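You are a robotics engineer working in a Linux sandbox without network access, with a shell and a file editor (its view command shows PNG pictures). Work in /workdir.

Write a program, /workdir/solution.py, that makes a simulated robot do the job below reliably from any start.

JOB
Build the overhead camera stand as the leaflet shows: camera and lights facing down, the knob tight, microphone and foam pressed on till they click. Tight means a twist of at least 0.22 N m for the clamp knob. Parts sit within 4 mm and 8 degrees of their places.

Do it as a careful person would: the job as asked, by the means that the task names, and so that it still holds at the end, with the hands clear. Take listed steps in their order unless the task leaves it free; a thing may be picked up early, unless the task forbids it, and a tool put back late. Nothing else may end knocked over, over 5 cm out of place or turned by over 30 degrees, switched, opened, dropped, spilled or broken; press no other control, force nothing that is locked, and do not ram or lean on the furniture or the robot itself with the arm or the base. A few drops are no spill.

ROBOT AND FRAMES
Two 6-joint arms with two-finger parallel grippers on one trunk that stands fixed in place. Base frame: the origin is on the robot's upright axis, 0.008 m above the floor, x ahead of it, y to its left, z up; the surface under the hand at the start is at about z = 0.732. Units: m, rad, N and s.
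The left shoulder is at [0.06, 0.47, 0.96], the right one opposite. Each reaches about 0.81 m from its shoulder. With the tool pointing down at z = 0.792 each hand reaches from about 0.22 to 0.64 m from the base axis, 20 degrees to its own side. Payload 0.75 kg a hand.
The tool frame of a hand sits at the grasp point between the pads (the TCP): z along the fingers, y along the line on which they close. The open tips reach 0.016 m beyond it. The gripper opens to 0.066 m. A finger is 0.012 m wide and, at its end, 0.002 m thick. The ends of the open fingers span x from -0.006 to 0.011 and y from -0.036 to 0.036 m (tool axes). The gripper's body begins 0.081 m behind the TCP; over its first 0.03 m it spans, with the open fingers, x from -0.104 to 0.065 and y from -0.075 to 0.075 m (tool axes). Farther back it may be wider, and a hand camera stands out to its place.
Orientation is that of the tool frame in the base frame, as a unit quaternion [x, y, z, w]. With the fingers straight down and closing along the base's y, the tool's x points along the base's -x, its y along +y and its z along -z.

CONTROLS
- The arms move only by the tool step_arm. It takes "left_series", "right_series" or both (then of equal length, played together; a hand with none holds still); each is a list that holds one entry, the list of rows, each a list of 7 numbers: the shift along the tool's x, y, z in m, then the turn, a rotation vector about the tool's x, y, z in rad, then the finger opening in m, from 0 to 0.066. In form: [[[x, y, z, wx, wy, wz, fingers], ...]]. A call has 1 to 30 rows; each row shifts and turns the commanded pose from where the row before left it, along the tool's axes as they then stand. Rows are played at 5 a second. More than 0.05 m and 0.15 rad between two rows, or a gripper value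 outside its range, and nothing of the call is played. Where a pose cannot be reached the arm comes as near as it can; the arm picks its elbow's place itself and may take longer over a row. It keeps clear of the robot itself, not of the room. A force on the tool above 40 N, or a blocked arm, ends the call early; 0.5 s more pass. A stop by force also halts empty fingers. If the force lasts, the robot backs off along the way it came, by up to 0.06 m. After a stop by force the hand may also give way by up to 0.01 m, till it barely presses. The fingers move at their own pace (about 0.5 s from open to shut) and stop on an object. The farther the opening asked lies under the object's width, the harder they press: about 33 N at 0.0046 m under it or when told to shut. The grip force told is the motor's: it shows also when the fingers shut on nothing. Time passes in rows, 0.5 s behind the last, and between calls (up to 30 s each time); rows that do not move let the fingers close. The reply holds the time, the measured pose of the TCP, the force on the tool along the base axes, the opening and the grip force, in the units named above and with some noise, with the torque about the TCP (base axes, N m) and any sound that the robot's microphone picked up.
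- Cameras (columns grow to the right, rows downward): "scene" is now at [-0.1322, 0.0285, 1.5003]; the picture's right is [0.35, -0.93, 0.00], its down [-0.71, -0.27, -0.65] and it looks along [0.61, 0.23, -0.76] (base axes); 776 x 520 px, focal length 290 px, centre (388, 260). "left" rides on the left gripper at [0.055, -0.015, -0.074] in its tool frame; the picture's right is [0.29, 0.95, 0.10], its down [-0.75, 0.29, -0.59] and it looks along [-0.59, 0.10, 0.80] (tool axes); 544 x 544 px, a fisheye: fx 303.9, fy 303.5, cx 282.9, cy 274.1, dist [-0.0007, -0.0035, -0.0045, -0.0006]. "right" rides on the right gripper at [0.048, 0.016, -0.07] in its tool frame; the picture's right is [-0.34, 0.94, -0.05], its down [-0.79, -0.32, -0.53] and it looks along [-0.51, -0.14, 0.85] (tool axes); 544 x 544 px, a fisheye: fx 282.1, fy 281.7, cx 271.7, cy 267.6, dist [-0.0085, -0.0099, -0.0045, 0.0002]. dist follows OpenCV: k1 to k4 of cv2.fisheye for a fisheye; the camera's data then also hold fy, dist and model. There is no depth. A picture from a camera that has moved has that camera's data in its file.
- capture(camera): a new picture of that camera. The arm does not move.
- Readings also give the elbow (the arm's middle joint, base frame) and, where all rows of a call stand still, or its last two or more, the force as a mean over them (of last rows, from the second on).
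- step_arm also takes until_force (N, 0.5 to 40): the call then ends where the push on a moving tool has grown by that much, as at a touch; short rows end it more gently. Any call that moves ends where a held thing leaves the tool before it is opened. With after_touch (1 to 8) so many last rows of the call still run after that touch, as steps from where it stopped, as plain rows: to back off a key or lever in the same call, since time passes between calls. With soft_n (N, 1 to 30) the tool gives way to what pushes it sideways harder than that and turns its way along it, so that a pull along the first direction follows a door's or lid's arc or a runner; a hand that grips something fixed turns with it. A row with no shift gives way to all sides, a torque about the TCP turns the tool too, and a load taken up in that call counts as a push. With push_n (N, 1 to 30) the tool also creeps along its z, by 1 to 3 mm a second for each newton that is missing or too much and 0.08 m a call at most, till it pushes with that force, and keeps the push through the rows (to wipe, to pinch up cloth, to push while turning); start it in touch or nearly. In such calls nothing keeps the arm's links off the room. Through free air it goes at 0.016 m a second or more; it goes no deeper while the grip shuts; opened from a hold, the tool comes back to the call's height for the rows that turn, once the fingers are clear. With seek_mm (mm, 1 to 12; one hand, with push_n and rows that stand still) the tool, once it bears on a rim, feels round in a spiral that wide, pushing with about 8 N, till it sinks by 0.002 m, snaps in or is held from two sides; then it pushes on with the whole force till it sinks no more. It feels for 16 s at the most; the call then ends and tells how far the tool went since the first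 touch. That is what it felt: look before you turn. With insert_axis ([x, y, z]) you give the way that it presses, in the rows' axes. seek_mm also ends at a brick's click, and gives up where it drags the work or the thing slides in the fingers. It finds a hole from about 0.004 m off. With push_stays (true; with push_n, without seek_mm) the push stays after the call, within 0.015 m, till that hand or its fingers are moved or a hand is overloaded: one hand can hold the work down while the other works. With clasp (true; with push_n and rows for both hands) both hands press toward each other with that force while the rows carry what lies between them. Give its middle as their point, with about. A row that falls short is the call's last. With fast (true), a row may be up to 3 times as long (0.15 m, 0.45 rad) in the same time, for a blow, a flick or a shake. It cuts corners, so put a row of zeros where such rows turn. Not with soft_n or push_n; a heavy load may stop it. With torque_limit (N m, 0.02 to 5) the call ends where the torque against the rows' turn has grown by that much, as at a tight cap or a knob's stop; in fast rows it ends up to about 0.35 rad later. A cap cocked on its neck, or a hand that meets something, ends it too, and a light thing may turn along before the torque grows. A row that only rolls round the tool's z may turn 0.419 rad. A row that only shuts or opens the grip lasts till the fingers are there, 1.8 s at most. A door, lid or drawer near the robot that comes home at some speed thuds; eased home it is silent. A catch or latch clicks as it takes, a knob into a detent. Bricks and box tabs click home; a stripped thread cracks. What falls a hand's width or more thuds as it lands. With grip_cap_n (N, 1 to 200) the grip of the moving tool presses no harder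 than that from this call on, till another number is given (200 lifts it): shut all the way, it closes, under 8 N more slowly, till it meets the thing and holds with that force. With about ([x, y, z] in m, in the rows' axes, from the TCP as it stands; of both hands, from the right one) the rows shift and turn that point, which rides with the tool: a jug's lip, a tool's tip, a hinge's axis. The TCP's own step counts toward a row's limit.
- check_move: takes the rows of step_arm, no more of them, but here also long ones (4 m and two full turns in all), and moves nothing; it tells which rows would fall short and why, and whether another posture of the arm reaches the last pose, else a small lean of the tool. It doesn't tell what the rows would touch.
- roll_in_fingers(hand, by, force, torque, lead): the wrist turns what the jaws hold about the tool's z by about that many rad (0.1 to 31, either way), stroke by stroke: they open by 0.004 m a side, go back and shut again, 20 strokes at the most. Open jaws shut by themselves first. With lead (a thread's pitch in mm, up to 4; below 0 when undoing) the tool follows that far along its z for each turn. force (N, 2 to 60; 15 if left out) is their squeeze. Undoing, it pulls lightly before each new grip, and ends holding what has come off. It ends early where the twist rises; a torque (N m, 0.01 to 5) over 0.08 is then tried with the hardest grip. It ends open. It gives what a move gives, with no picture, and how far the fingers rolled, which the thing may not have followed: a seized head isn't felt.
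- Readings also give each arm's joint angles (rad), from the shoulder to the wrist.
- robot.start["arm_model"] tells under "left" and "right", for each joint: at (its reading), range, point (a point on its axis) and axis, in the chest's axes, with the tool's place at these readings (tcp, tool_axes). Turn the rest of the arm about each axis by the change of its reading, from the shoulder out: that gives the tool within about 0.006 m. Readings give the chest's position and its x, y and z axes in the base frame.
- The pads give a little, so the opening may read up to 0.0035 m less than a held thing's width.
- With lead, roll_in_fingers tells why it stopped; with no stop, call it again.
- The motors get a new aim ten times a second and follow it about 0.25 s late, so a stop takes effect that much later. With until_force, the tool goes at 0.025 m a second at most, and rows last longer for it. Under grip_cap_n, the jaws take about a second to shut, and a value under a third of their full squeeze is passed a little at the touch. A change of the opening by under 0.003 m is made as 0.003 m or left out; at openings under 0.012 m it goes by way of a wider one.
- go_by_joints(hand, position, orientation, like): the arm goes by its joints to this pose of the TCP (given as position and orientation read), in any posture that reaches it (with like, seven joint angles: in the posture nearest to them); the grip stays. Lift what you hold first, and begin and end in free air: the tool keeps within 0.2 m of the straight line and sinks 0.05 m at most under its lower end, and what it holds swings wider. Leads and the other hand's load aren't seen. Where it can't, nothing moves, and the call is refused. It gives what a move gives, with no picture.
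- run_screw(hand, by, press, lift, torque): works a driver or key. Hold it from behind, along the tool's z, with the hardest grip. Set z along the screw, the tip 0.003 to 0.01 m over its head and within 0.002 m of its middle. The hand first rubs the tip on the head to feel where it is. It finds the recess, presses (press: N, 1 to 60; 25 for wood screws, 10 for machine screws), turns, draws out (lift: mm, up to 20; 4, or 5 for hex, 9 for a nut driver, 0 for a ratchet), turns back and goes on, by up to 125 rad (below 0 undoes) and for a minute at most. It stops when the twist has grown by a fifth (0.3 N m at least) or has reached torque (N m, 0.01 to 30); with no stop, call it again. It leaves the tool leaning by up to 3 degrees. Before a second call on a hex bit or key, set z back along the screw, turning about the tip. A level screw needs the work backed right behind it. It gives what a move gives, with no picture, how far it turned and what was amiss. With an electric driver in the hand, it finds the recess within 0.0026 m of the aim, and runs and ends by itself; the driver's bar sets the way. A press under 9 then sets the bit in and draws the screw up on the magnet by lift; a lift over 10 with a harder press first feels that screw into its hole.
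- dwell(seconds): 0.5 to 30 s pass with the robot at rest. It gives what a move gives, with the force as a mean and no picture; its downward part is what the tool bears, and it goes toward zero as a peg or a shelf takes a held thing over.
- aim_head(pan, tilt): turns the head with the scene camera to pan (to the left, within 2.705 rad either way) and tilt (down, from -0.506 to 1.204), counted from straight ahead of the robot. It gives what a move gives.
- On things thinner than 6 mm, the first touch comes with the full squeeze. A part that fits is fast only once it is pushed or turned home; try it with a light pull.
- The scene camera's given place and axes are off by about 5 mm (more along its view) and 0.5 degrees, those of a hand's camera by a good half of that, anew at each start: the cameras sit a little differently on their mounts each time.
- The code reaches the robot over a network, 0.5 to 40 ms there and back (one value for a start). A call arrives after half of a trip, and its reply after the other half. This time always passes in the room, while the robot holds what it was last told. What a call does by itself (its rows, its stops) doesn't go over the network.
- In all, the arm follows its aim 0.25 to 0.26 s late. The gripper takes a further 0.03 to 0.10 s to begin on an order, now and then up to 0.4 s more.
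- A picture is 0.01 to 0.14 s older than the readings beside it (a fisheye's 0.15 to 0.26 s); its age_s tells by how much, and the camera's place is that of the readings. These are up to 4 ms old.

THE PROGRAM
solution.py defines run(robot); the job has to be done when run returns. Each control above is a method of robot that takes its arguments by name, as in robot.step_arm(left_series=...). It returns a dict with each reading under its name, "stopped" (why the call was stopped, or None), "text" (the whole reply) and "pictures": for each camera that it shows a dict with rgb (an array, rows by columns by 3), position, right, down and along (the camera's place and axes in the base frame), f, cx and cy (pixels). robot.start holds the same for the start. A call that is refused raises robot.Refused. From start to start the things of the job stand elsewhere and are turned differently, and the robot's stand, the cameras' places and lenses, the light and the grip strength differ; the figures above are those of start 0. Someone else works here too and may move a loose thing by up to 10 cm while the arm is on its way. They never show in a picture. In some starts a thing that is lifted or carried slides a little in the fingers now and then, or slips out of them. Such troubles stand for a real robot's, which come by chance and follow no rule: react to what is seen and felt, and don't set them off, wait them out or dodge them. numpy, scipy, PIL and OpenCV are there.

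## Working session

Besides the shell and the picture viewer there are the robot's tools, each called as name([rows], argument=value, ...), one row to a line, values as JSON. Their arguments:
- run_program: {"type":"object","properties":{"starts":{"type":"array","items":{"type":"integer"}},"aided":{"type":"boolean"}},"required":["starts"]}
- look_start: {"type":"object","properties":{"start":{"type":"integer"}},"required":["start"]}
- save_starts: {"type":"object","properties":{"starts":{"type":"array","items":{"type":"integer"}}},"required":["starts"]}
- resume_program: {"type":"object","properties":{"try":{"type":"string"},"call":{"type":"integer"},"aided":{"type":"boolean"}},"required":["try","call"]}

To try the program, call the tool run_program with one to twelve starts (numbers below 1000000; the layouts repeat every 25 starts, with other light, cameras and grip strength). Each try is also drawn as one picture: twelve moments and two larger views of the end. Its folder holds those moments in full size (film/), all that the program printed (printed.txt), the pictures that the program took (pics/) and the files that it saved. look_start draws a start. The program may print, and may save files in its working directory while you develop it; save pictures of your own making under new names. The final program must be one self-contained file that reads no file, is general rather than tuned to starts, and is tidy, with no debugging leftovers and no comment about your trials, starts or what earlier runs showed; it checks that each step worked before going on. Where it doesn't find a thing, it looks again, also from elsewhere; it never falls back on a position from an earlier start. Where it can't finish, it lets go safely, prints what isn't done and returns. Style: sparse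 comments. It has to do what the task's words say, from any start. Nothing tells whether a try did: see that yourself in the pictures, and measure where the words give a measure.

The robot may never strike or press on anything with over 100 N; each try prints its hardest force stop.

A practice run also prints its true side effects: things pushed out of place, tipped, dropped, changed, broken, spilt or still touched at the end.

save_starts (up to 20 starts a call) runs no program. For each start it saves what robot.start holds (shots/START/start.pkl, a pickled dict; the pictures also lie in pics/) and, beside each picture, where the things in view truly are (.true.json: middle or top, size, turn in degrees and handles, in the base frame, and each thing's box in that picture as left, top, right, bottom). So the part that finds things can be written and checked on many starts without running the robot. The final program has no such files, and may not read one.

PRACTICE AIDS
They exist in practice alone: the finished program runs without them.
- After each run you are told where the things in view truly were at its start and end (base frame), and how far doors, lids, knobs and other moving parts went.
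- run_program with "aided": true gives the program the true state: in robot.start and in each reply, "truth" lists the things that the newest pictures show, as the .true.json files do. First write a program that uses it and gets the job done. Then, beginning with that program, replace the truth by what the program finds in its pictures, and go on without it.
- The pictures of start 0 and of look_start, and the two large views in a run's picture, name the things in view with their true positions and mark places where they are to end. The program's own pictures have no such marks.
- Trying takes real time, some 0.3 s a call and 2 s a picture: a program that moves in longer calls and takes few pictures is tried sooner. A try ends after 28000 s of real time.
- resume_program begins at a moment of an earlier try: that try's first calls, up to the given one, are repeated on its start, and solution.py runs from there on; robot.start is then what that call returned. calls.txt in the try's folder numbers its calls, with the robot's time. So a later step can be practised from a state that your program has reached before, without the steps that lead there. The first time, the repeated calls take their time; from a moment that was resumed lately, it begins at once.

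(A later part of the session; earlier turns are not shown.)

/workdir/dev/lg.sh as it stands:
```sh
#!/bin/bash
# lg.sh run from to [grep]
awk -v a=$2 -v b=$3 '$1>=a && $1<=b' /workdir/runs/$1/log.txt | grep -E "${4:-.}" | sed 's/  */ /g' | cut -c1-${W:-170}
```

```bash
cd /workdir; python3 dev/sum.py '058*'; for s in 176 187 175 173; do echo "== $s"; W=200 dev/lg.sh 058_start$s 0 9999 'EVENT|TROUBLE|=====|Trouble' | head -60; done
```

```text
173: post@123 @157x2 yoke@236x2 spac@305x2 boom@368x2 wash@436x1 knob@493x1 tigh@553 batt@860x2 weig@935x1 came@997x1 firs@1058x1 seco@1119x1 micr@1206 @1245x1[1301 snap] foam@1307[1330 nograsp] @1332[1364 nograsp] @1366[1386 nograsp] @1388[1420 nograsp] @1422[1430 nograsp] @1432[1465 nograsp] @1467[1475 nograsp] @1477[1510 nograsp] @1512[1520 nograsp] @1522[1543 nograsp] @1545[1553 nograsp] @1555[1564 nograsp] @1566[1574 nograsp] @1576[1584 nograsp] END@1588 t 2453 cpu 380
174: post@59x1 yoke@127 @164x2 spac@237x2 boom@312x2 wash@382x1 knob@435x1 tigh@493 batt@662x1 weig@721x1 came@780x1 firs@850x1 seco@909 @949x1 micr@1034x1[1085 snap]F18 foam@1091x1[1139 snap] END@1174 t 1858 cpu 280
175: post@111x3 clea@213 yoke@238x2 spac@305x2 boom@376x2 wash@449x1 knob@502x1 tigh@555 batt@720x1 weig@783x2 came@865x1 firs@940x1 seco@1001x1[1056 thud, thud, thud] @1086 @1266[1454 gone] @1480x1 firs@1634 @1840 END@2148 t 3502 cpu 636
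176: post@75 @112x1 yoke@171x2 spac@247x2 boom@317 @354x2 wash@420x1 knob@478x1 tigh@537 batt@898x1 weig@956x1 came@1015 @1054x2 firs@1139x1 seco@1196x6[1332 thud;1333 thud] @1361x1 firs@1619 @2005 END@2181 t 3451 cpu 543
177: post@73 @109x1 yoke@172x2 spac@247x2 boom@314x2 wash@381[407 SLIP+thud] @411x1 knob@479x1 tigh@542 batt@924x1 weig@980x3 came@1070x1 firs@1136x2 seco@1212x1 micr@1304[1334 shifted] @1339x1[1368 snap]F20 foam@1374x1[1431 snap] END@1475 t 2210 cpu 239
181: post@77 @114x2 yoke@218 @254x2 spac@323x2 boom@394 @434[452 gone] @455x2 wash@524x1 knob@585x2 tigh@665 batt@1176 @1212x1 weig@1276x1 came@1331x1 firs@1394x1 seco@1457x1 micr@1541x1[1596 snap] foam@1602x1[1647 snap] END@1677 t 2593 cpu 374
183: post@139x1 yoke@205x2 spac@285x2 boom@355 @393x2 wash@460x1 knob@521x1 tigh@585 batt@806[835 shifted] @840x1 weig@866x1 came@924x1 firs@986x1 seco@1039[1060 the fingers don't get round ] @1063 @1102 @1140x1 micr@1278x1[1334 snap]F21 foam@1340x1[1397 snap] END@1482 t 2426 cpu 379
187: post@59x1 yoke@129x2 spac@200x2 boom@273x2 wash@337x1 knob@396x1 tigh@449 batt@671x1 weig@725x1 came@784 @821x1 firs@873x1 seco@931x1 micr@1019x1[1079 snap]F20 foam@1085x1[1140 snap, thud;1141 thud, thud, thud, thud;1142 thud] firs@1250 @1461 END@1751 t 2912 cpu 474
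190: post@65x1 yoke@121x2 spac@189[204 nograsp] @206x2 boom@280x2 wash@360x1 knob@414x1 tigh@468 batt@790x1 weig@847x1 came@905 @943x1 firs@1004x1 seco@1064x1 micr@1155x1[1213 snap] foam@1219x1[1270 snap] END@1314 t 1996 cpu 249
196: post@97x1 clea@175 yoke@201x2 spac@268x2 boom@337x2 wash@407x1 knob@459x1 tigh@513 batt@707x1 @784x1 weig@828x1 came@903 @941x1 firs@1004x1 seco@1056x1 micr@1148[1183 shifted] @1188x1[1222 snap] foam@1228x1[1278 snap] END@1322 t 2050 cpu 253
197: post@61x1 yoke@122x2 spac@191x2 boom@265 @302x2 wash@371x2 knob@446x1 tigh@500 batt@721 @756x1 weig@829x1 came@886[902 gone] @904x2 firs@991x1 seco@1047x1 micr@1142x1[1203 snap] foam@1209x1[1257 snap] END@1302 t 2120 cpu 281
218: post@61x1 yoke@121x2 spac@200x2 boom@275 @320x2 wash@406x1 knob@466x2 tigh@542 batt@741 @779x1 weig@831x1 came@896x1 firs@956x1 seco@1006x1 micr@1107x1[1155 snap] foam@1161[1191 the fingers don't get round ] @1194x1[1247 snap] END@1281 t 2058 cpu 314
== 176
75 ===== post t 126 cpu 28
112 ===== post t 180 cpu 38
171 ===== yoke t 258 cpu 49
247 ===== spacer t 365 cpu 63
317 ===== boom t 453 cpu 70
354 ===== boom t 520 cpu 81
420 ===== washer t 603 cpu 97
478 ===== knob t 681 cpu 105
537 ===== tighten t 779 cpu 116
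898 ===== battery t 1383 cpu 134
956 ===== weight t 1476 cpu 152
1015 ===== camera t 1575 cpu 167
1054 ===== camera t 1645 cpu 174
1139 ===== first light t 1747 cpu 187
1196 ===== second light t 1834 cpu 197
1332 EVENT thud None
1333 EVENT thud None
1361 ===== second light t 2050 cpu 220
1619 ===== first light t 2461 cpu 305
2005 ===== first light t 3144 cpu 472
2181 ===== END t 3451 cpu 543
== 187
59 ===== post t 98 cpu 26
129 ===== yoke t 201 cpu 36
200 ===== spacer t 307 cpu 56
273 ===== boom t 402 cpu 65
337 ===== washer t 495 cpu 85
396 ===== knob t 577 cpu 94
449 ===== tighten t 658 cpu 103
671 ===== battery t 1086 cpu 109
725 ===== weight t 1153 cpu 116
784 ===== camera t 1241 cpu 125
821 ===== camera t 1298 cpu 133
873 ===== first light t 1372 cpu 145
931 ===== second light t 1465 cpu 163
1019 ===== microphone t 1592 cpu 181
1079 EVENT snap None
1085 ===== foam t 1686 cpu 192
1140 EVENT snap, thud None
1141 EVENT thud, thud, thud, thud None
1142 EVENT thud None
1250 ===== first light t 1962 cpu 244
1461 ===== first light t 2366 cpu 343
1751 ===== END t 2912 cpu 474
== 175
111 ===== post t 181 cpu 46
213 ===== clear knob t 325 cpu 63
238 ===== yoke t 363 cpu 68
305 ===== spacer t 449 cpu 83
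376 ===== boom t 536 cpu 90
449 ===== washer t 640 cpu 113
502 ===== knob t 718 cpu 122
555 ===== tighten t 798 cpu 132
720 ===== battery t 1112 cpu 137
783 ===== weight t 1201 cpu 147
865 ===== camera t 1306 cpu 155
940 ===== first light t 1427 cpu 175
1001 ===== second light t 1523 cpu 193
1056 EVENT thud, thud, thud None
1086 ===== second light t 1658 cpu 207
1266 ===== second light t 1976 cpu 285
1454 TROUBLE the second light isn't where it was
1480 ===== second light t 2359 cpu 369
1634 ===== first light t 2616 cpu 420
1840 ===== first light t 2976 cpu 506
2148 ===== END t 3502 cpu 636
== 173
123 ===== post t 206 cpu 56
157 ===== post t 268 cpu 72
236 ===== yoke t 363 cpu 85
305 ===== spacer t 461 cpu 104
368 ===== boom t 544 cpu 115
436 ===== washer t 643 cpu 135
493 ===== knob t 722 cpu 142
553 ===== tighten t 811 cpu 152
860 ===== battery t 1304 cpu 163
935 ===== weight t 1399 cpu 173
997 ===== camera t 1488 cpu 184
1058 ===== first light t 1581 cpu 196
1119 ===== second light t 1682 cpu 217
1206 ===== microphone t 1797 cpu 234
1245 ===== microphone t 1872 cpu 254
1301 EVENT snap None
1307 ===== foam t 1961 cpu 267
1330 TROUBLE no grasp brings it to its place
1332 ===== foam t 2007 cpu 275
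1364 TROUBLE no grasp brings it to its place
1366 ===== foam t 2060 cpu 287
1386 TROUBLE no grasp brings it to its place
1388 ===== foam t 2097 cpu 295
1420 TROUBLE no grasp brings it to its place
1422 ===== foam t 2151 cpu 307
1430 TROUBLE no grasp brings it to its place
1432 ===== foam t 2170 cpu 313
1465 TROUBLE no grasp brings it to its place
1467 ===== foam t 2231 cpu 325
1475 TROUBLE no grasp brings it to its place
1477 ===== foam t 2248 cpu 330
1510 TROUBLE no grasp brings it to its place
1512 ===== foam t 2308 cpu 341
1520 TROUBLE no grasp brings it to its place
1522 ===== foam t 2327 cpu 347
1543 TROUBLE no grasp brings it to its place
1545 ===== foam t 2368 cpu 355
1553 TROUBLE no grasp brings it to its place
1555 ===== foam t 2385 cpu 360
1564 TROUBLE no grasp brings it to its place
1566 ===== foam t 2408 cpu 366
1574 TROUBLE no grasp brings it to its place
1576 ===== foam t 2428 cpu 373
1584 TROUBLE no grasp brings it to its place
1588 ===== END t 2453 cpu 380
```

```bash
cd /workdir; cat src/j_build.py
```

```text
# ---------------------------------------------------------------- handling parts

TILTS = (-24, -16, -8, 8, 16, 24)


class Handler(Scout):
    """Plans the grasps for a part, picks it up, keeps an eye on it and puts it down."""

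    def misfit(self, thing, spin=np.eye(4)):
        """How far a part is beside its seat, above it and turned against it."""
        seat, T = self.seat(thing) @ spin, thing.pose
        D = inv(seat) @ T @ inv(thing.nearest(seat)) @ seat
        return norm(D[:2, 3]), D[2, 3], norm(rotvec(D[:3, :3])) if thing.kind.keyed else angle(D[:3, 2], Z)

    def engaged(self, thing):
        """How far the part has to rise to be clear of its seat."""
        aside, above, _ = self.misfit(thing)
        return max(0, thing.kind.heights[0] * self.world.scale - above) if aside < 0.015 and above > -0.01 else 0

    def goals(self, thing):
        """The places at which a part may be let go: in its seat, or with one edge in it if it then tips home."""
        (rise, _, drop), seat, points = thing.kind.heights * self.world.scale, self.seat(thing), thing.shape.points
        places = [Place(thing, seat @ S, rise, drop) for S in spins(24)[:4 if thing.kind.sides == 6 else 1]]
        for tilt in TILTS if thing.kind.tips else ():
            R = rot(tilt * DEG * X)
            T = seat @ turned(np.eye(4), R, points[(points @ R[2]).argmin()])
            places.append(Place(thing, T, rise, rise * abs(tilt) / 45, 2 + abs(tilt) / 10))
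        return places

    def stops(self, thing, rests):
        """Free places on the base and the board where a part can be put down and gripped anew."""
        space, places = Space(self.world, self.arms[0], [thing], alone=True), []
        on_base = np.array([(x, y, 12) for x in (-60, 0, 60) for y in (-75, -120)]) * self.world.scale * MM
        on_board = [(x, y, 0) for x in np.arange(-0.3, 0.31, 0.02) for y in np.linspace(-0.115, 0.115, 11)]
        spots = np.vstack([apply(self.base.pose, on_base), apply(self.board.pose, on_board)])
        spots = spots[space.clearance(spots[:, None] + 0.025 * Z, 0) > 0.022]
        costs = 3.1 - 12 * sum(space.clearance(spots[:, None] + height * Z, 0) for height in (0.06, 0.15, 0.22))
        costs += 4 * norm(spots[:, :2] - [0.4, 0], axis=1) + ramp(apply(inv(self.board.pose), spots)[:, 1], -0.03, -0.13)
        out_of_reach = np.max([norm((spots - arm.shoulder[:3, 3])[:, :2], axis=1) - 0.6 for arm in self.arms], 0).clip(0)
        corners = load_balls(thing, np.eye(4))[:, :3]
        for R in rests:
            count = 1 if abs(R[2, 2]) > 0.99 and not thing.kind.sides else 9
            for T in thing.around(np.zeros(3), spins(count)[:, :3, :3] @ R):
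                T = moved(T, spots - apply(T, thing.shape.points)[:, 2].min() * Z)
                outline = apply(T, corners[::1 + len(corners) // 60])
                outline[..., 2] = spots[:, 2:] + 0.012
                free = np.where(space.clearance(outline, 0) > 0.0105, costs, np.inf)
                chosen = {*spread_out(spots, free, *((4, 0.12) if count > 1 else (30, 0.055))),
                          *spread_out(spots, free + 40 * out_of_reach, 3, 0.055)}
                places += [Place(thing, T[i], cost=costs[i]) for i in chosen]
        return places

    def plan(self, thing):
        """The stances that bring a part from where it is to its seat, if there are any."""
        def uprightness(R):
            return (R @ thing.twins[:, :3, :3])[:, 2, 2].max()

        rests, stops = sorted(thing.rests, key=lambda R: -round(uprightness(R), 1)), []
        rests = rests[:1] + [R for R in rests[1:] if uprightness(R) > -0.5 and uprightness(thing.pose[:3, :3]) < 0.8]
        for rough, enough in ((False, 12), (False, 30), (True, np.inf)):
            planner = Planner(self.world, thing, self.goals(thing), stops, self.engaged(thing), rough)
            if planner.solve() < enough:
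                break
            stops = stops or self.stops(thing, rests)
        log("plan", thing.name, [(s.arm.name, s.T[:3, 3], "lean %.0f" % (angle((s.T @ s.grasp.T)[:3, 2], -Z) / DEG), "w %.0f" % (s.grasp.width / MM), round(float(s.cost), 1)) for s in planner.stances])
        return planner.stances

    def examine(self, thing):
        """Makes sure from close by how a loose part lies, and looks for it again if it is gone."""
        distance = 0.14 + 0.7 * thing.shape.radius
        for count, (elevation, side) in enumerate(((65, 0.7), (45, -0.7), (75, -0.7), (50, 0.7))):
            if not self.find([thing]):
                break
            view = self.look(thing.middle, distance, elevation=elevation * DEG)
            self.scan(view, thing)
            if self.recognise(view, thing, thing.middle, 0.025, [thing.pose], 0.47):
                bearing = heading(thing.middle - view.pose[:3, 3]) + side
                view = self.look(thing.middle, distance, elevation=(110 - elevation) * DEG, bearing=bearing)
                self.scan(view, thing)
                if self.track(view, thing) is not False and (count == 3 or not self.disputed(view, thing)):
                    return True
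            self.world.forget(thing)
            self.scan(view)
        return False

    def approach(self, stance, T):
        self.park(self.other(stance.arm))
        self.go(stance.arm, stance.arm.joints(T, stance.q), spread=False)

    def grip(self, thing, stance):
        world, arm, grasp = self.world, stance.arm, stance.grasp

        def aim(back):
            return thing.pose @ thing.twins[stance.twin] @ grasp.T @ pose(p=-back * Z)

        thing.tried.append(grasp.T)
        thing.clicked = False
        arm.set_fingers(stance.opening)
        self.approach(stance, aim(2.2 * stance.hover))
        seen = []
        for back in (stance.hover, 0):
            world.loosen(thing, doubt_of(1.5 * MM, 0.015))
            seen.append(self.track(world.capture(arm), thing))
            if seen[-1] is False and not any(seen):
                raise Trouble(f"the {thing.name} isn't where it was")
            arm.glide(aim(back))
        if not any(arm.settle(aim(0), PINCH, 0.7 * k * MM, k * MM, 0.015 * k, 4) for k in (1, 2.5)):
            raise Trouble(f"the fingers don't get round the {thing.name}")
        log_arm(arm, "at part", arm.error(aim(0), PINCH) * 1000)
        if self.engaged(thing):
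            arm.set_fingers(0, force=5)
        arm.set_fingers(0)
        log_arm(arm, "closed", grasp.width * 1000)
        if not (0.3 if thing.kind.soft or not grasp.firm else 0.78) * grasp.width < arm.width < grasp.width + 3 * MM:
            raise Trouble(f"the fingers didn't close well on the {thing.name}")
        thing.trail.append(np.r_[thing.middle[:2], world.table_height + 0.02])
        world.put(thing, thing.pose, doubt_of(1.5 * MM, 0.03), arm)
        arm.grasp, arm.gripped = grasp, arm.width

    def lift(self, thing, height):
        arm, engaged = thing.parent, self.engaged(thing)
        arm.glide(moved(arm.pose, (engaged + height) * (self.seat(thing)[:3, 2] if engaged else Z)), free=not engaged)
        self.check_hold(thing)

    def check_hold(self, thing):
        """Sights a part in the fingers, where it may have slid or turned, and returns the view."""
        world, arm = self.world, thing.parent
        view, slid = world.capture(arm), arm.width < 0.75 * arm.gripped
        if arm.width < 2 * MM:
            raise Trouble(f"the {thing.name} slipped out")
        world.loosen(thing, doubt_of(0.6 * MM, 0.015), apply(inv(thing.local), PINCH))
        slides, swings = np.arange(0, thing.shape.radius, 0.015) if slid else [0], np.r_[0, np.linspace(-1.6, 1.6, 16)]
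        self.track(view, thing, [turned(thing.pose @ pose(p=-slide * Z), rot(a * arm.pose[:3, 1]), arm.pinch)
                                 for slide in slides for a in swings])
        if slid:
            arm.gripped, arm.grasp.firm = arm.width, False
            raise Trouble(f"the {thing.name} slid in the fingers")
        closing = thing.local[1, :3]
        square = unit(closing.round() if thing.kind.keyed else closing * [1, 1, 0])
        if arm.grasp.firm and angle(square, closing) < 0.2:
            information = np.pad(np.eye(3) - np.outer(closing, closing), (3, 0)) / 0.02 ** 2
            world.pin(thing, np.r_[0, 0, 0, np.cross(square, closing)], information)
        return view

    def lower(self, thing, aim, goal, stride, force=5):
        """Lowers a held part step by step to the goal, or till it bears on something, and returns its height."""
        arm, wanted = thing.parent, np.inf
        while (height := -arm.error(aim(0), thing.local[:3, 3])[2]) > goal and not thing.clicked:
            if height > wanted and (arm.force[2] > force or height - wanted > (1.5 + force) * MM):
                break
            wanted = wanted - 2.5 * MM if height > wanted + 3 * MM else min(wanted - 2 * MM, max(height - stride, goal - MM))
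            arm.glide(aim(wanted), 0.03, free=False)
            log_arm(arm, "h %.1f" % (wanted / MM), arm.error(aim(wanted), thing.local[:3, 3]) * 1000)
        return height

    def release(self, thing, stance, T, parent=None):
        arm = stance.arm
        arm.relax()
        self.world.put(thing, T, doubt_of(1.5 * MM, 0.025), parent)
        arm.set_fingers(stance.opening)
        arm.glide(arm.pose @ pose(p=-2.2 * stance.hover * Z))

    def set_down(self, thing, stance):
        def aim(height):
            return moved(stance.T, height * Z) @ inv(thing.local)

        self.approach(stance, aim(stance.hover))
        self.scan(self.check_hold(thing))
        self.keep_to(stance, aim(stance.hover))
        self.lower(thing, aim, -1.5 * MM, 8 * MM, 3.5)
        self.release(thing, stance, thing.pose)

    def keep_to(self, stance, T):
        """Goes to an aim that was corrected by sight, unless it has changed too much for the plan to hold."""
        error = stance.arm.error(T, PINCH)
        if norm(error[:3]) > 0.03 or norm(error[3:]) > 0.15:
            raise Trouble(f"the {stance.arm.held.name} or its place has shifted")
        stance.arm.glide(T)

    def put_aside(self, thing, places=()):
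        """Puts a held part down at one of the places, or without them wherever it can be done."""
        thing.parent.grasp.firm = True
        for rests in (thing.rests, [(DOWN @ thing.local)[:3, :3]]):
            planner = Planner(self.world, thing, places or self.stops(thing, rests))
            if planner.solve() < np.inf:
                return self.set_down(thing, planner.stances[0])
        raise Trouble(f"there is no room to put the {thing.name} down")

    def recover(self):
        """Brings the hands into free air after a mishap, and finds out what they still hold."""
        for arm in self.arms:
            thing, arm.intent = arm.held, []
            with contextlib.suppress(Trouble):
                arm.resync()
                if thing:
                    aside, above, _ = self.misfit(thing)
                    rise, mouth, _ = thing.kind.heights
                    if aside < 0.015 and -0.01 < above < (mouth - 4 * MM if arm.width > 2 * MM else rise + 0.02):
                        self.world.put(thing, thing.pose, doubt_of(2 * MM, 0.03), self.carrier(thing))
                    elif arm.width <= 2 * MM:
                        self.world.forget(thing)
                if not arm.held and not arm.opening:
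                    arm.set_fingers(arm.width + 0.01)
                cramped = Space(self.world, arm).around_arm(arm.q) < 8 * MM
                if arm.held:
                    self.lift(thing, 0.012 * cramped)
                elif cramped:
                    arm.glide(arm.pose @ pose(p=-0.025 * Z))


# ---------------------------------------------------------------- building

LOOSE = ["battery", "weight", "camera", "first light", "second light"]
STEPS = [["post"], ["yoke"], ["spacer"], ["boom"], ["washer"], ["knob"], LOOSE, ["microphone"], ["foam"]]
PROBES = np.vstack([np.zeros((3, 3)), 0.7 * spins(6)[[0, 2, 4, 1, 3, 5], :3, 0], 1.4 * spins(12)[1::2, :3, 0]]) * MM
THREAD = 1.25 * MM / (2 * np.pi)
TIGHT = 0.4


class Insertion:
    """Sights a held part over its seat with both hands' cameras, feels it in, lets go and checks it."""

    def __init__(self, builder, thing, stance):
        self.builder, self.world, self.thing, self.stance, self.arm = builder, builder.world, thing, stance, stance.arm
        self.rise, self.drop, self.mouth = stance.place.rise, stance.place.drop, thing.kind.heights[1] * self.world.scale
        self.spin, self.aside, self.cameras = inv(builder.seat(thing)) @ stance.place.T, np.zeros(3), [self.arm]
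        self.world.put(thing, thing.pose @ inv(thing.twins[stance.twin]), doubt_of(MM, 0.02), self.arm)

    def aim(self, height):
        return self.builder.seat(self.thing) @ pose(p=self.aside + height * Z) @ self.spin @ inv(self.thing.local)

    def lower(self, goal, stride, force):
        return self.builder.lower(self.thing, self.aim, goal, stride, force)

    def watch(self):
        """Brings the other hand's camera to see the seat from a new side."""
        arm, other, last = self.arm, self.builder.other(self.arm), self.cameras[-1]
        point = apply(self.builder.seat(self.thing), self.mouth * Z)
        arm.intent = [arm.joints(T, arm.q) for T in (self.aim(self.rise / 2), self.aim(0), self.aim(0) @ pose(p=-0.045 * Z))]
        with contextlib.suppress(Trouble):
            self.builder.position(other, point, 0.13, elevation=25 * DEG, across=unit(point - last.eye(last.q)[:3, 3]))
            self.cameras = [arm, other]
        arm.intent = []

    def sight(self, needed=True):
        builder, thing = self.builder, self.thing
        builder.unsettle()
        seen = builder.sight_stand(builder.check_hold(thing))
        for view in map(self.world.capture, self.cameras[1:]):
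            seen += builder.sight_stand(view)
            builder.track(view, thing)
        if True not in seen and (needed or False in seen):
            builder.find_stand()
            raise Trouble("the stand isn't where it was")

    def sunk_below(self, height):
        self.builder.sight_stand(self.builder.check_hold(self.thing))
        aside, above, askew = self.builder.misfit(self.thing, self.spin)
        log("   entered %.1f %.1f %.1f" % (aside / MM, above / MM, askew / DEG))
        return above < height and aside < 3 * MM and askew < 5 * DEG

    def enter(self, level):
        """Probes round the aim till the part sinks past a level at which it may catch."""
        thing, arm, rim = self.thing, self.arm, level
        stiff = thing.kind.clicks or thing is self.builder.knob
        for count, self.aside in enumerate(PROBES):
            self.builder.keep_to(self.stance, self.aim(rim + 4 * MM))
            if count % 3 == 2:
                self.watch()
            self.sight()
            self.builder.keep_to(self.stance, self.aim(rim + 2.5 * MM))
            arm.settle(self.aim(rim + 2 * MM), thing.local[:3, 3], (0.35 if level == self.mouth else 1) * MM, 1.5 * MM, 0.01)
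            log_arm(arm, "over %.1f" % (rim / MM), self.aside * 1000, arm.error(self.aim(rim + 2 * MM), thing.local[:3, 3]) * 1000)
            height = self.lower(rim - 2.7 * MM, 4 * MM, 8 if stiff else 5)
            if thing.clicked or height < rim - 1.9 * MM and self.sunk_below(rim - 1.7 * MM):
                if level > self.mouth:
                    return
                self.lower(self.drop + 2 * MM, 12 * MM, 7)
                self.lower(self.drop - 0.7 * MM, 3 * MM, 3.5)
                if stiff or self.sunk_below(max(0.6 * (level + self.drop), level - 0.01)):
                    return
            rim = np.clip(height, rim, level + 1.5 * MM)
            arm.glide(moved(arm.pose, 6 * MM * Z), free=False)
        raise Trouble(f"the {thing.name} doesn't go in")

    def carry_out(self):
        builder, thing, stance = self.builder, self.thing, self.stance
        builder.approach(stance, self.aim(self.rise + stance.hover))
        self.sight(needed=False)
        for height in (stance.hover, 8 * MM):
            builder.keep_to(stance, self.aim(self.rise + height))
        self.watch()
        for level in sorted({self.rise, self.mouth}, reverse=True):
            self.enter(level)
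        if thing.kind.clicks:
            builder.press(thing, 3 * MM)
        rest = builder.misfit(thing)[1] if thing is builder.knob else 0
        T = builder.seat(thing) @ moved(turn(2, heading(self.spin[:3, 0])), rest * Z)
        builder.release(thing, stance, T, builder.carrier(thing))
        builder.inspect(thing, self.cameras)


class Builder(Handler):
    def __init__(self, robot):
        super().__init__(robot)
        self.knob, self.done = self.things["knob"], []

    def unsettle(self):
        """Allows for what a touch may have done to the stand."""
        self.world.loosen(self.base, doubt_of([MM, MM, 0], [0, 0, 0.008]))
        for thing in self.stand()[1:]:
            self.world.loosen(thing, doubt_of(0.15 * MM, [0.003, 0.003, 0.012]), np.zeros(3))
            change = gap(thing.pose, thing.nearest(self.seat(thing)))
            if thing.name in self.done and norm(change[:3]) < 3 * MM:
                self.world.pin(thing, change, doubt_of(1 / (0.6 * MM), 0))

    def sight_stand(self, view, leave_out=None):
        return [self.track(view, thing) for thing in self.stand() if thing is not leave_out]

    def find_stand(self):
        for distance in (0.26, 0.36):
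            view = self.look(self.base.middle, distance, elevation=45 * DEG)
            if self.recognise(view, self.base, self.base.middle, 0.11, [self.base.pose], 0.5) or self.spot_base(view):
                return

    def seated(self, thing):
        aside, above, askew = self.misfit(thing)
        log("  misfit", thing.name, "%.1f %.1f %.1f" % (aside / MM, above / MM, askew / DEG))
        return aside < 3 * MM and -4 * MM < above < (11.5 if thing is self.knob else 2.4) * MM and askew < 6 * DEG

    def placed(self, thing):
        return thing in self.stand() and self.seated(thing)

    def inspect(self, thing, cameras=()):
        """Looks at a part from two sides, and tells whether it sits in its place."""
        def views():
            yield from map(self.world.capture, cameras)
            for arm, elevation in zip(self.arms * 2, (35, 35, 65, 65)):
                with contextlib.suppress(Trouble):
                    yield self.look(thing.middle, 0.14 + 0.5 * thing.shape.radius, [arm], elevation=elevation * DEG)

        heights, seen = np.arange(0, thing.kind.heights[0] + 0.01, 0.012), []
        for view in views():
            self.unsettle()
            self.sight_stand(view, thing)
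            seen.append(self.track(view, thing, [thing.pose, *moved(self.seat(thing), heights[:, None] * Z)]))
            if seen.count(True) > 1 and self.seated(thing):
                return True
        if True not in seen and (False in seen or thing.name not in self.done):
            self.world.forget(thing)
        return self.placed(thing)

    def locate(self, thing):
        """Looks for a part on the table, and then at its seat."""
        if self.examine(thing) and not self.seated(thing):
            return
        self.world.put(thing, thing.pose if thing.known else self.seat(thing), doubt_of(2 * MM, 0.03), self.carrier(thing))
        self.inspect(thing)

    def press(self, thing, slide):
        """Presses a held part home, harder and harder till it clicks."""
        for force in thing.parent.push(() if thing.clicked else range(3, 40, 3)):
            log_arm(thing.parent, "press", np.array(self.misfit(thing)) * 1000)
            aside, above, _ = self.misfit(thing)
            if thing.clicked or force > 31:
                return
            if aside > 6 * MM or above < -slide:
                raise Trouble(f"the {thing.name} gives way without a click")

    def advance(self, thing):
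        """Takes a part one move nearer to its seat."""
        if thing.parent not in self.arms:
            stances, unpressed = self.plan(thing), self.placed(thing)
            if not stances:
                raise Trouble("no grasp brings it to its place")
            self.grip(thing, stances[0])
            if unpressed:
                self.press(thing, 8 * MM)
                self.release(thing, stances[0], thing.pose, self.carrier(thing))
                return self.inspect(thing)
            self.lift(thing, stances[0].hover)
            log("   in hand vs plan", gap(inv(thing.twins[stances[0].twin] @ stances[0].grasp.T), thing.local) * 1000)
        stances = self.plan(thing)
        if not stances:
            self.put_aside(thing)
        elif len(stances) > 1:
            self.set_down(thing, stances[0])
        else:
            Insertion(self, thing, stances[0]).carry_out()

    def mount(self, thing):
        """Brings a part to its seat, and starts over from wherever a mishap leaves it."""
        reason, patience, retries = "it didn't stay in its place", 14, 0
        while not (self.placed(thing) and thing.clicked >= thing.kind.clicks):
            if patience <= 0:
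                raise Trouble(f"the {thing.name} isn't mounted: {reason}")
            patience -= 1
            log_checkpoint(self, thing.name)
            retries = retries + 1 if thing.parent in self.arms else 0
            try:
                if retries == 2:
                    self.put_aside(thing)
                if not (thing.known and thing.parent):
                    self.locate(thing)
                if thing.known:
                    self.advance(thing)
                else:
                    reason, patience = "it can't be found", patience - 6
            except Trouble as trouble:
                reason = str(trouble)
                log("TROUBLE", reason)
                thing.tried += 2 * thing.tried[-1:]
                self.recover()
                if thing in self.stand():
                    self.inspect(thing)

    def clear_front(self):
        """Takes parts out of the gap between the robot and the stand, before the yoke and the boom narrow it."""
        yoke, boom = self.things["yoke"], self.things["boom"]
        overhang = np.vstack([apply(self.seat(part), part.shape.edges[:, :3]) for part in (yoke, boom)])

        def width_at(point):
            return norm((overhang - point)[:, :2], axis=1).min() - depth_in([DECK], point[None])[0]

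        for thing in 2 * [part for part in self.parts if part is not yoke and part.parent is None]:
            try:
                if thing.known and width_at(thing.middle) < 0.15 and self.examine(thing):
                    log_checkpoint(self, "clear " + thing.name)
                    places = [place for place in self.stops(thing, thing.rests) if width_at(place.T[:3, 3]) > 0.3]
                    planner = Planner(self.world, thing, places)
                    if planner.solve() < np.inf:
                        self.grip(thing, planner.stances[0])
                        self.lift(thing, planner.stances[0].hover)
                        self.put_aside(thing, places)
            except Trouble:
                log("TROUBLE in clearing")
                self.recover()
                self.withdraw()

    def plan_strokes(self):
        """The arm, grasp and headings with which the knob turns the farthest in one go."""
        best, centre = (0, None), pose(p=self.knob.pose[:3, 3])
        for arm, lean in itertools.product(self.arms, np.arange(-60, 61, 10) * DEG):
            grasp = pose(p=14 * MM * self.world.scale * Z) @ turn(1, lean) @ DOWN @ pose(p=-PINCH)
            yaws = np.arange(6.3, -6.3, -0.1)
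            tools = centre @ turn(2, yaws) @ grasp
            q = arm.postures(moved(tools, 0.012 * Z))[:, 0]
            good = (strain(q) < 4) & (Space(self.world, arm, [self.knob], alone=True).around_hand(tools, WIDEST) > 3 * MM)
            good[1:] &= abs(np.diff(q, axis=0)).max(1) < 0.25
            for run in np.split(np.arange(len(yaws)), np.flatnonzero(~good)):
                if len(run) > 5 and (worth := len(run) / (1 + 0.4 * strain(q[run[1:]]).mean() + abs(lean))) > best[0]:
                    best = worth, (arm, grasp, yaws[run[1:]], q[run[1:]])
        if not best[0]:
            raise Trouble("no hand can turn the knob")
        log("strokes", best[1][0].name, angle(best[1][1][:3, 2], -Z) / DEG, len(best[1][2]))
        return best[1]

    def stroke(self, arm, grasp, yaws, torques):
        """Grips the knob, turns it through the headings and tells whether it has come tight."""
        world, knob, post = self.world, self.knob, self.carrier(self.knob)

        def aim(yaw, height=0.0):
            return pose(swing(Z, post.pose[:3, 2]), knob.pose[:3, 3] + height * Z) @ turn(2, yaw) @ grasp

        view = world.capture(arm)
        self.unsettle()
        seen = self.sight_stand(view, knob) + [self.track(view, knob, knob.pose @ spins(24)[:4])]
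        if True not in seen or not self.seated(knob):
            raise Trouble("the knob isn't where it was")
        arm.glide(aim(yaws[0]))
        arm.settle(aim(yaws[0]), PINCH, 0.7 * MM, 1.5 * MM, 0.015, 3)
        arm.set_fingers(0)
        log_arm(arm, "knob", arm.error(aim(yaws[0]), PINCH) * 1000)
        if not 0.024 < arm.width < 0.037:
            raise Trouble("the fingers didn't close well on the knob")
        at, rises = 0, [0]
        while at < len(yaws) - 1 and not (tight := rises[-1] > TIGHT or min(rises[-5:]) > 0.7 * TIGHT):
            at = min(at + (1 if rises[-1] > 0.15 else 4), len(yaws) - 1)
            arm.glide(aim(yaws[at], (yaws[at] - yaws[0]) * THREAD - 2 * MM), 0.06, free=False)
            torques.append((arm.torque + np.cross(arm.pose[:3, 3] - knob.middle, arm.force))[2])
            rises.append(torques[-1] - np.median(torques))
        log("   torques", np.median(torques), (np.array(rises) * 100).astype(int).tolist(), "F", arm.force * 1.0)
        arm.relax()
        arm.set_fingers(WIDEST)
        swept = yaws[at] - yaws[0]
        world.put(knob, knob.pose @ moved(turn(2, swept), swept * THREAD * Z), doubt_of(0.6 * MM, [0.01, 0.01, 0.1]), post)
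        arm.glide(aim(yaws[at], 0.012))
        if not tight:
            arm.travel(arm.postures(aim(yaws[at::-1], 0.012))[::-1][::5][::-1, 0])
        return tight

    def tighten(self):
        reason, torques = "it keeps turning", [0.07] * 5
        for _ in range(4):
            log_checkpoint(self, "tighten")
            try:
                arm, grasp, yaws, q = self.plan_strokes()
                self.park(self.other(arm))
                arm.set_fingers(WIDEST)
                self.go(arm, q[0])
                for _ in range(int(62 / np.ptp(yaws)) + 1):
                    if self.stroke(arm, grasp, yaws, torques):
                        if self.inspect(self.knob, [arm]) and self.misfit(self.knob)[1] < 3 * MM:
                            return
                        raise Trouble("it sticks before it is down")
            except Trouble as trouble:
                reason = str(trouble)
                log("TROUBLE", reason)
                self.recover()
                if not (self.knob.known and self.inspect(self.knob)):
                    self.mount(self.knob)
        raise Trouble(f"the knob isn't tight: {reason}")

    def review(self):
        """Looks over the parts that merely lie in their seats, and marks those as undone that have left them."""
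        self.withdraw()
        for arm in self.arms:
            with contextlib.suppress(Trouble):
                self.position(arm, self.things["yoke"].middle, 0.22, elevation=35 * DEG)
        for thing in map(self.things.get, LOOSE):
            self.inspect(thing, self.arms)
            if not thing.known or (np.abs(self.misfit(thing)) > [5 * MM, 4 * MM, 8 * DEG]).any():
                self.done.remove(thing.name)

    def build(self):
        """Takes the leaflet's steps in their order."""
        sought = self.parts
        for steps in (STEPS[:-2], STEPS):
            for _ in range(3):
                pending = [self.things[name] for step in steps for name in step if name not in self.done]
                for thing in pending:
                    self.find(sought)
                    sought = [part for part in sought if part.known]
                    if thing.name == "yoke":
                        self.clear_front()
                    self.mount(thing)
                    if thing is self.knob:
                        self.tighten()
                    self.done.append(thing.name)
                if pending:
                    self.review()
            if len(self.done) < sum(map(len, steps)):
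                raise Trouble("parts keep leaving their seats")

    def withdraw(self):
        for arm in self.arms * 2:
            try:
                if arm.held:
                    self.put_aside(arm.held)
                self.park(arm)
            except Trouble:
                self.recover()


def run(robot):
    builder = Builder(robot)
    try:
        builder.prepare()
        builder.build()
    except Trouble as trouble:
        print(f"Stopped: {trouble}.")
    builder.withdraw()
    left = [name for step in STEPS for name in step if name not in builder.done]
    print("Not done: " + ", ".join(left) + "." if left else "The stand is built.")
```

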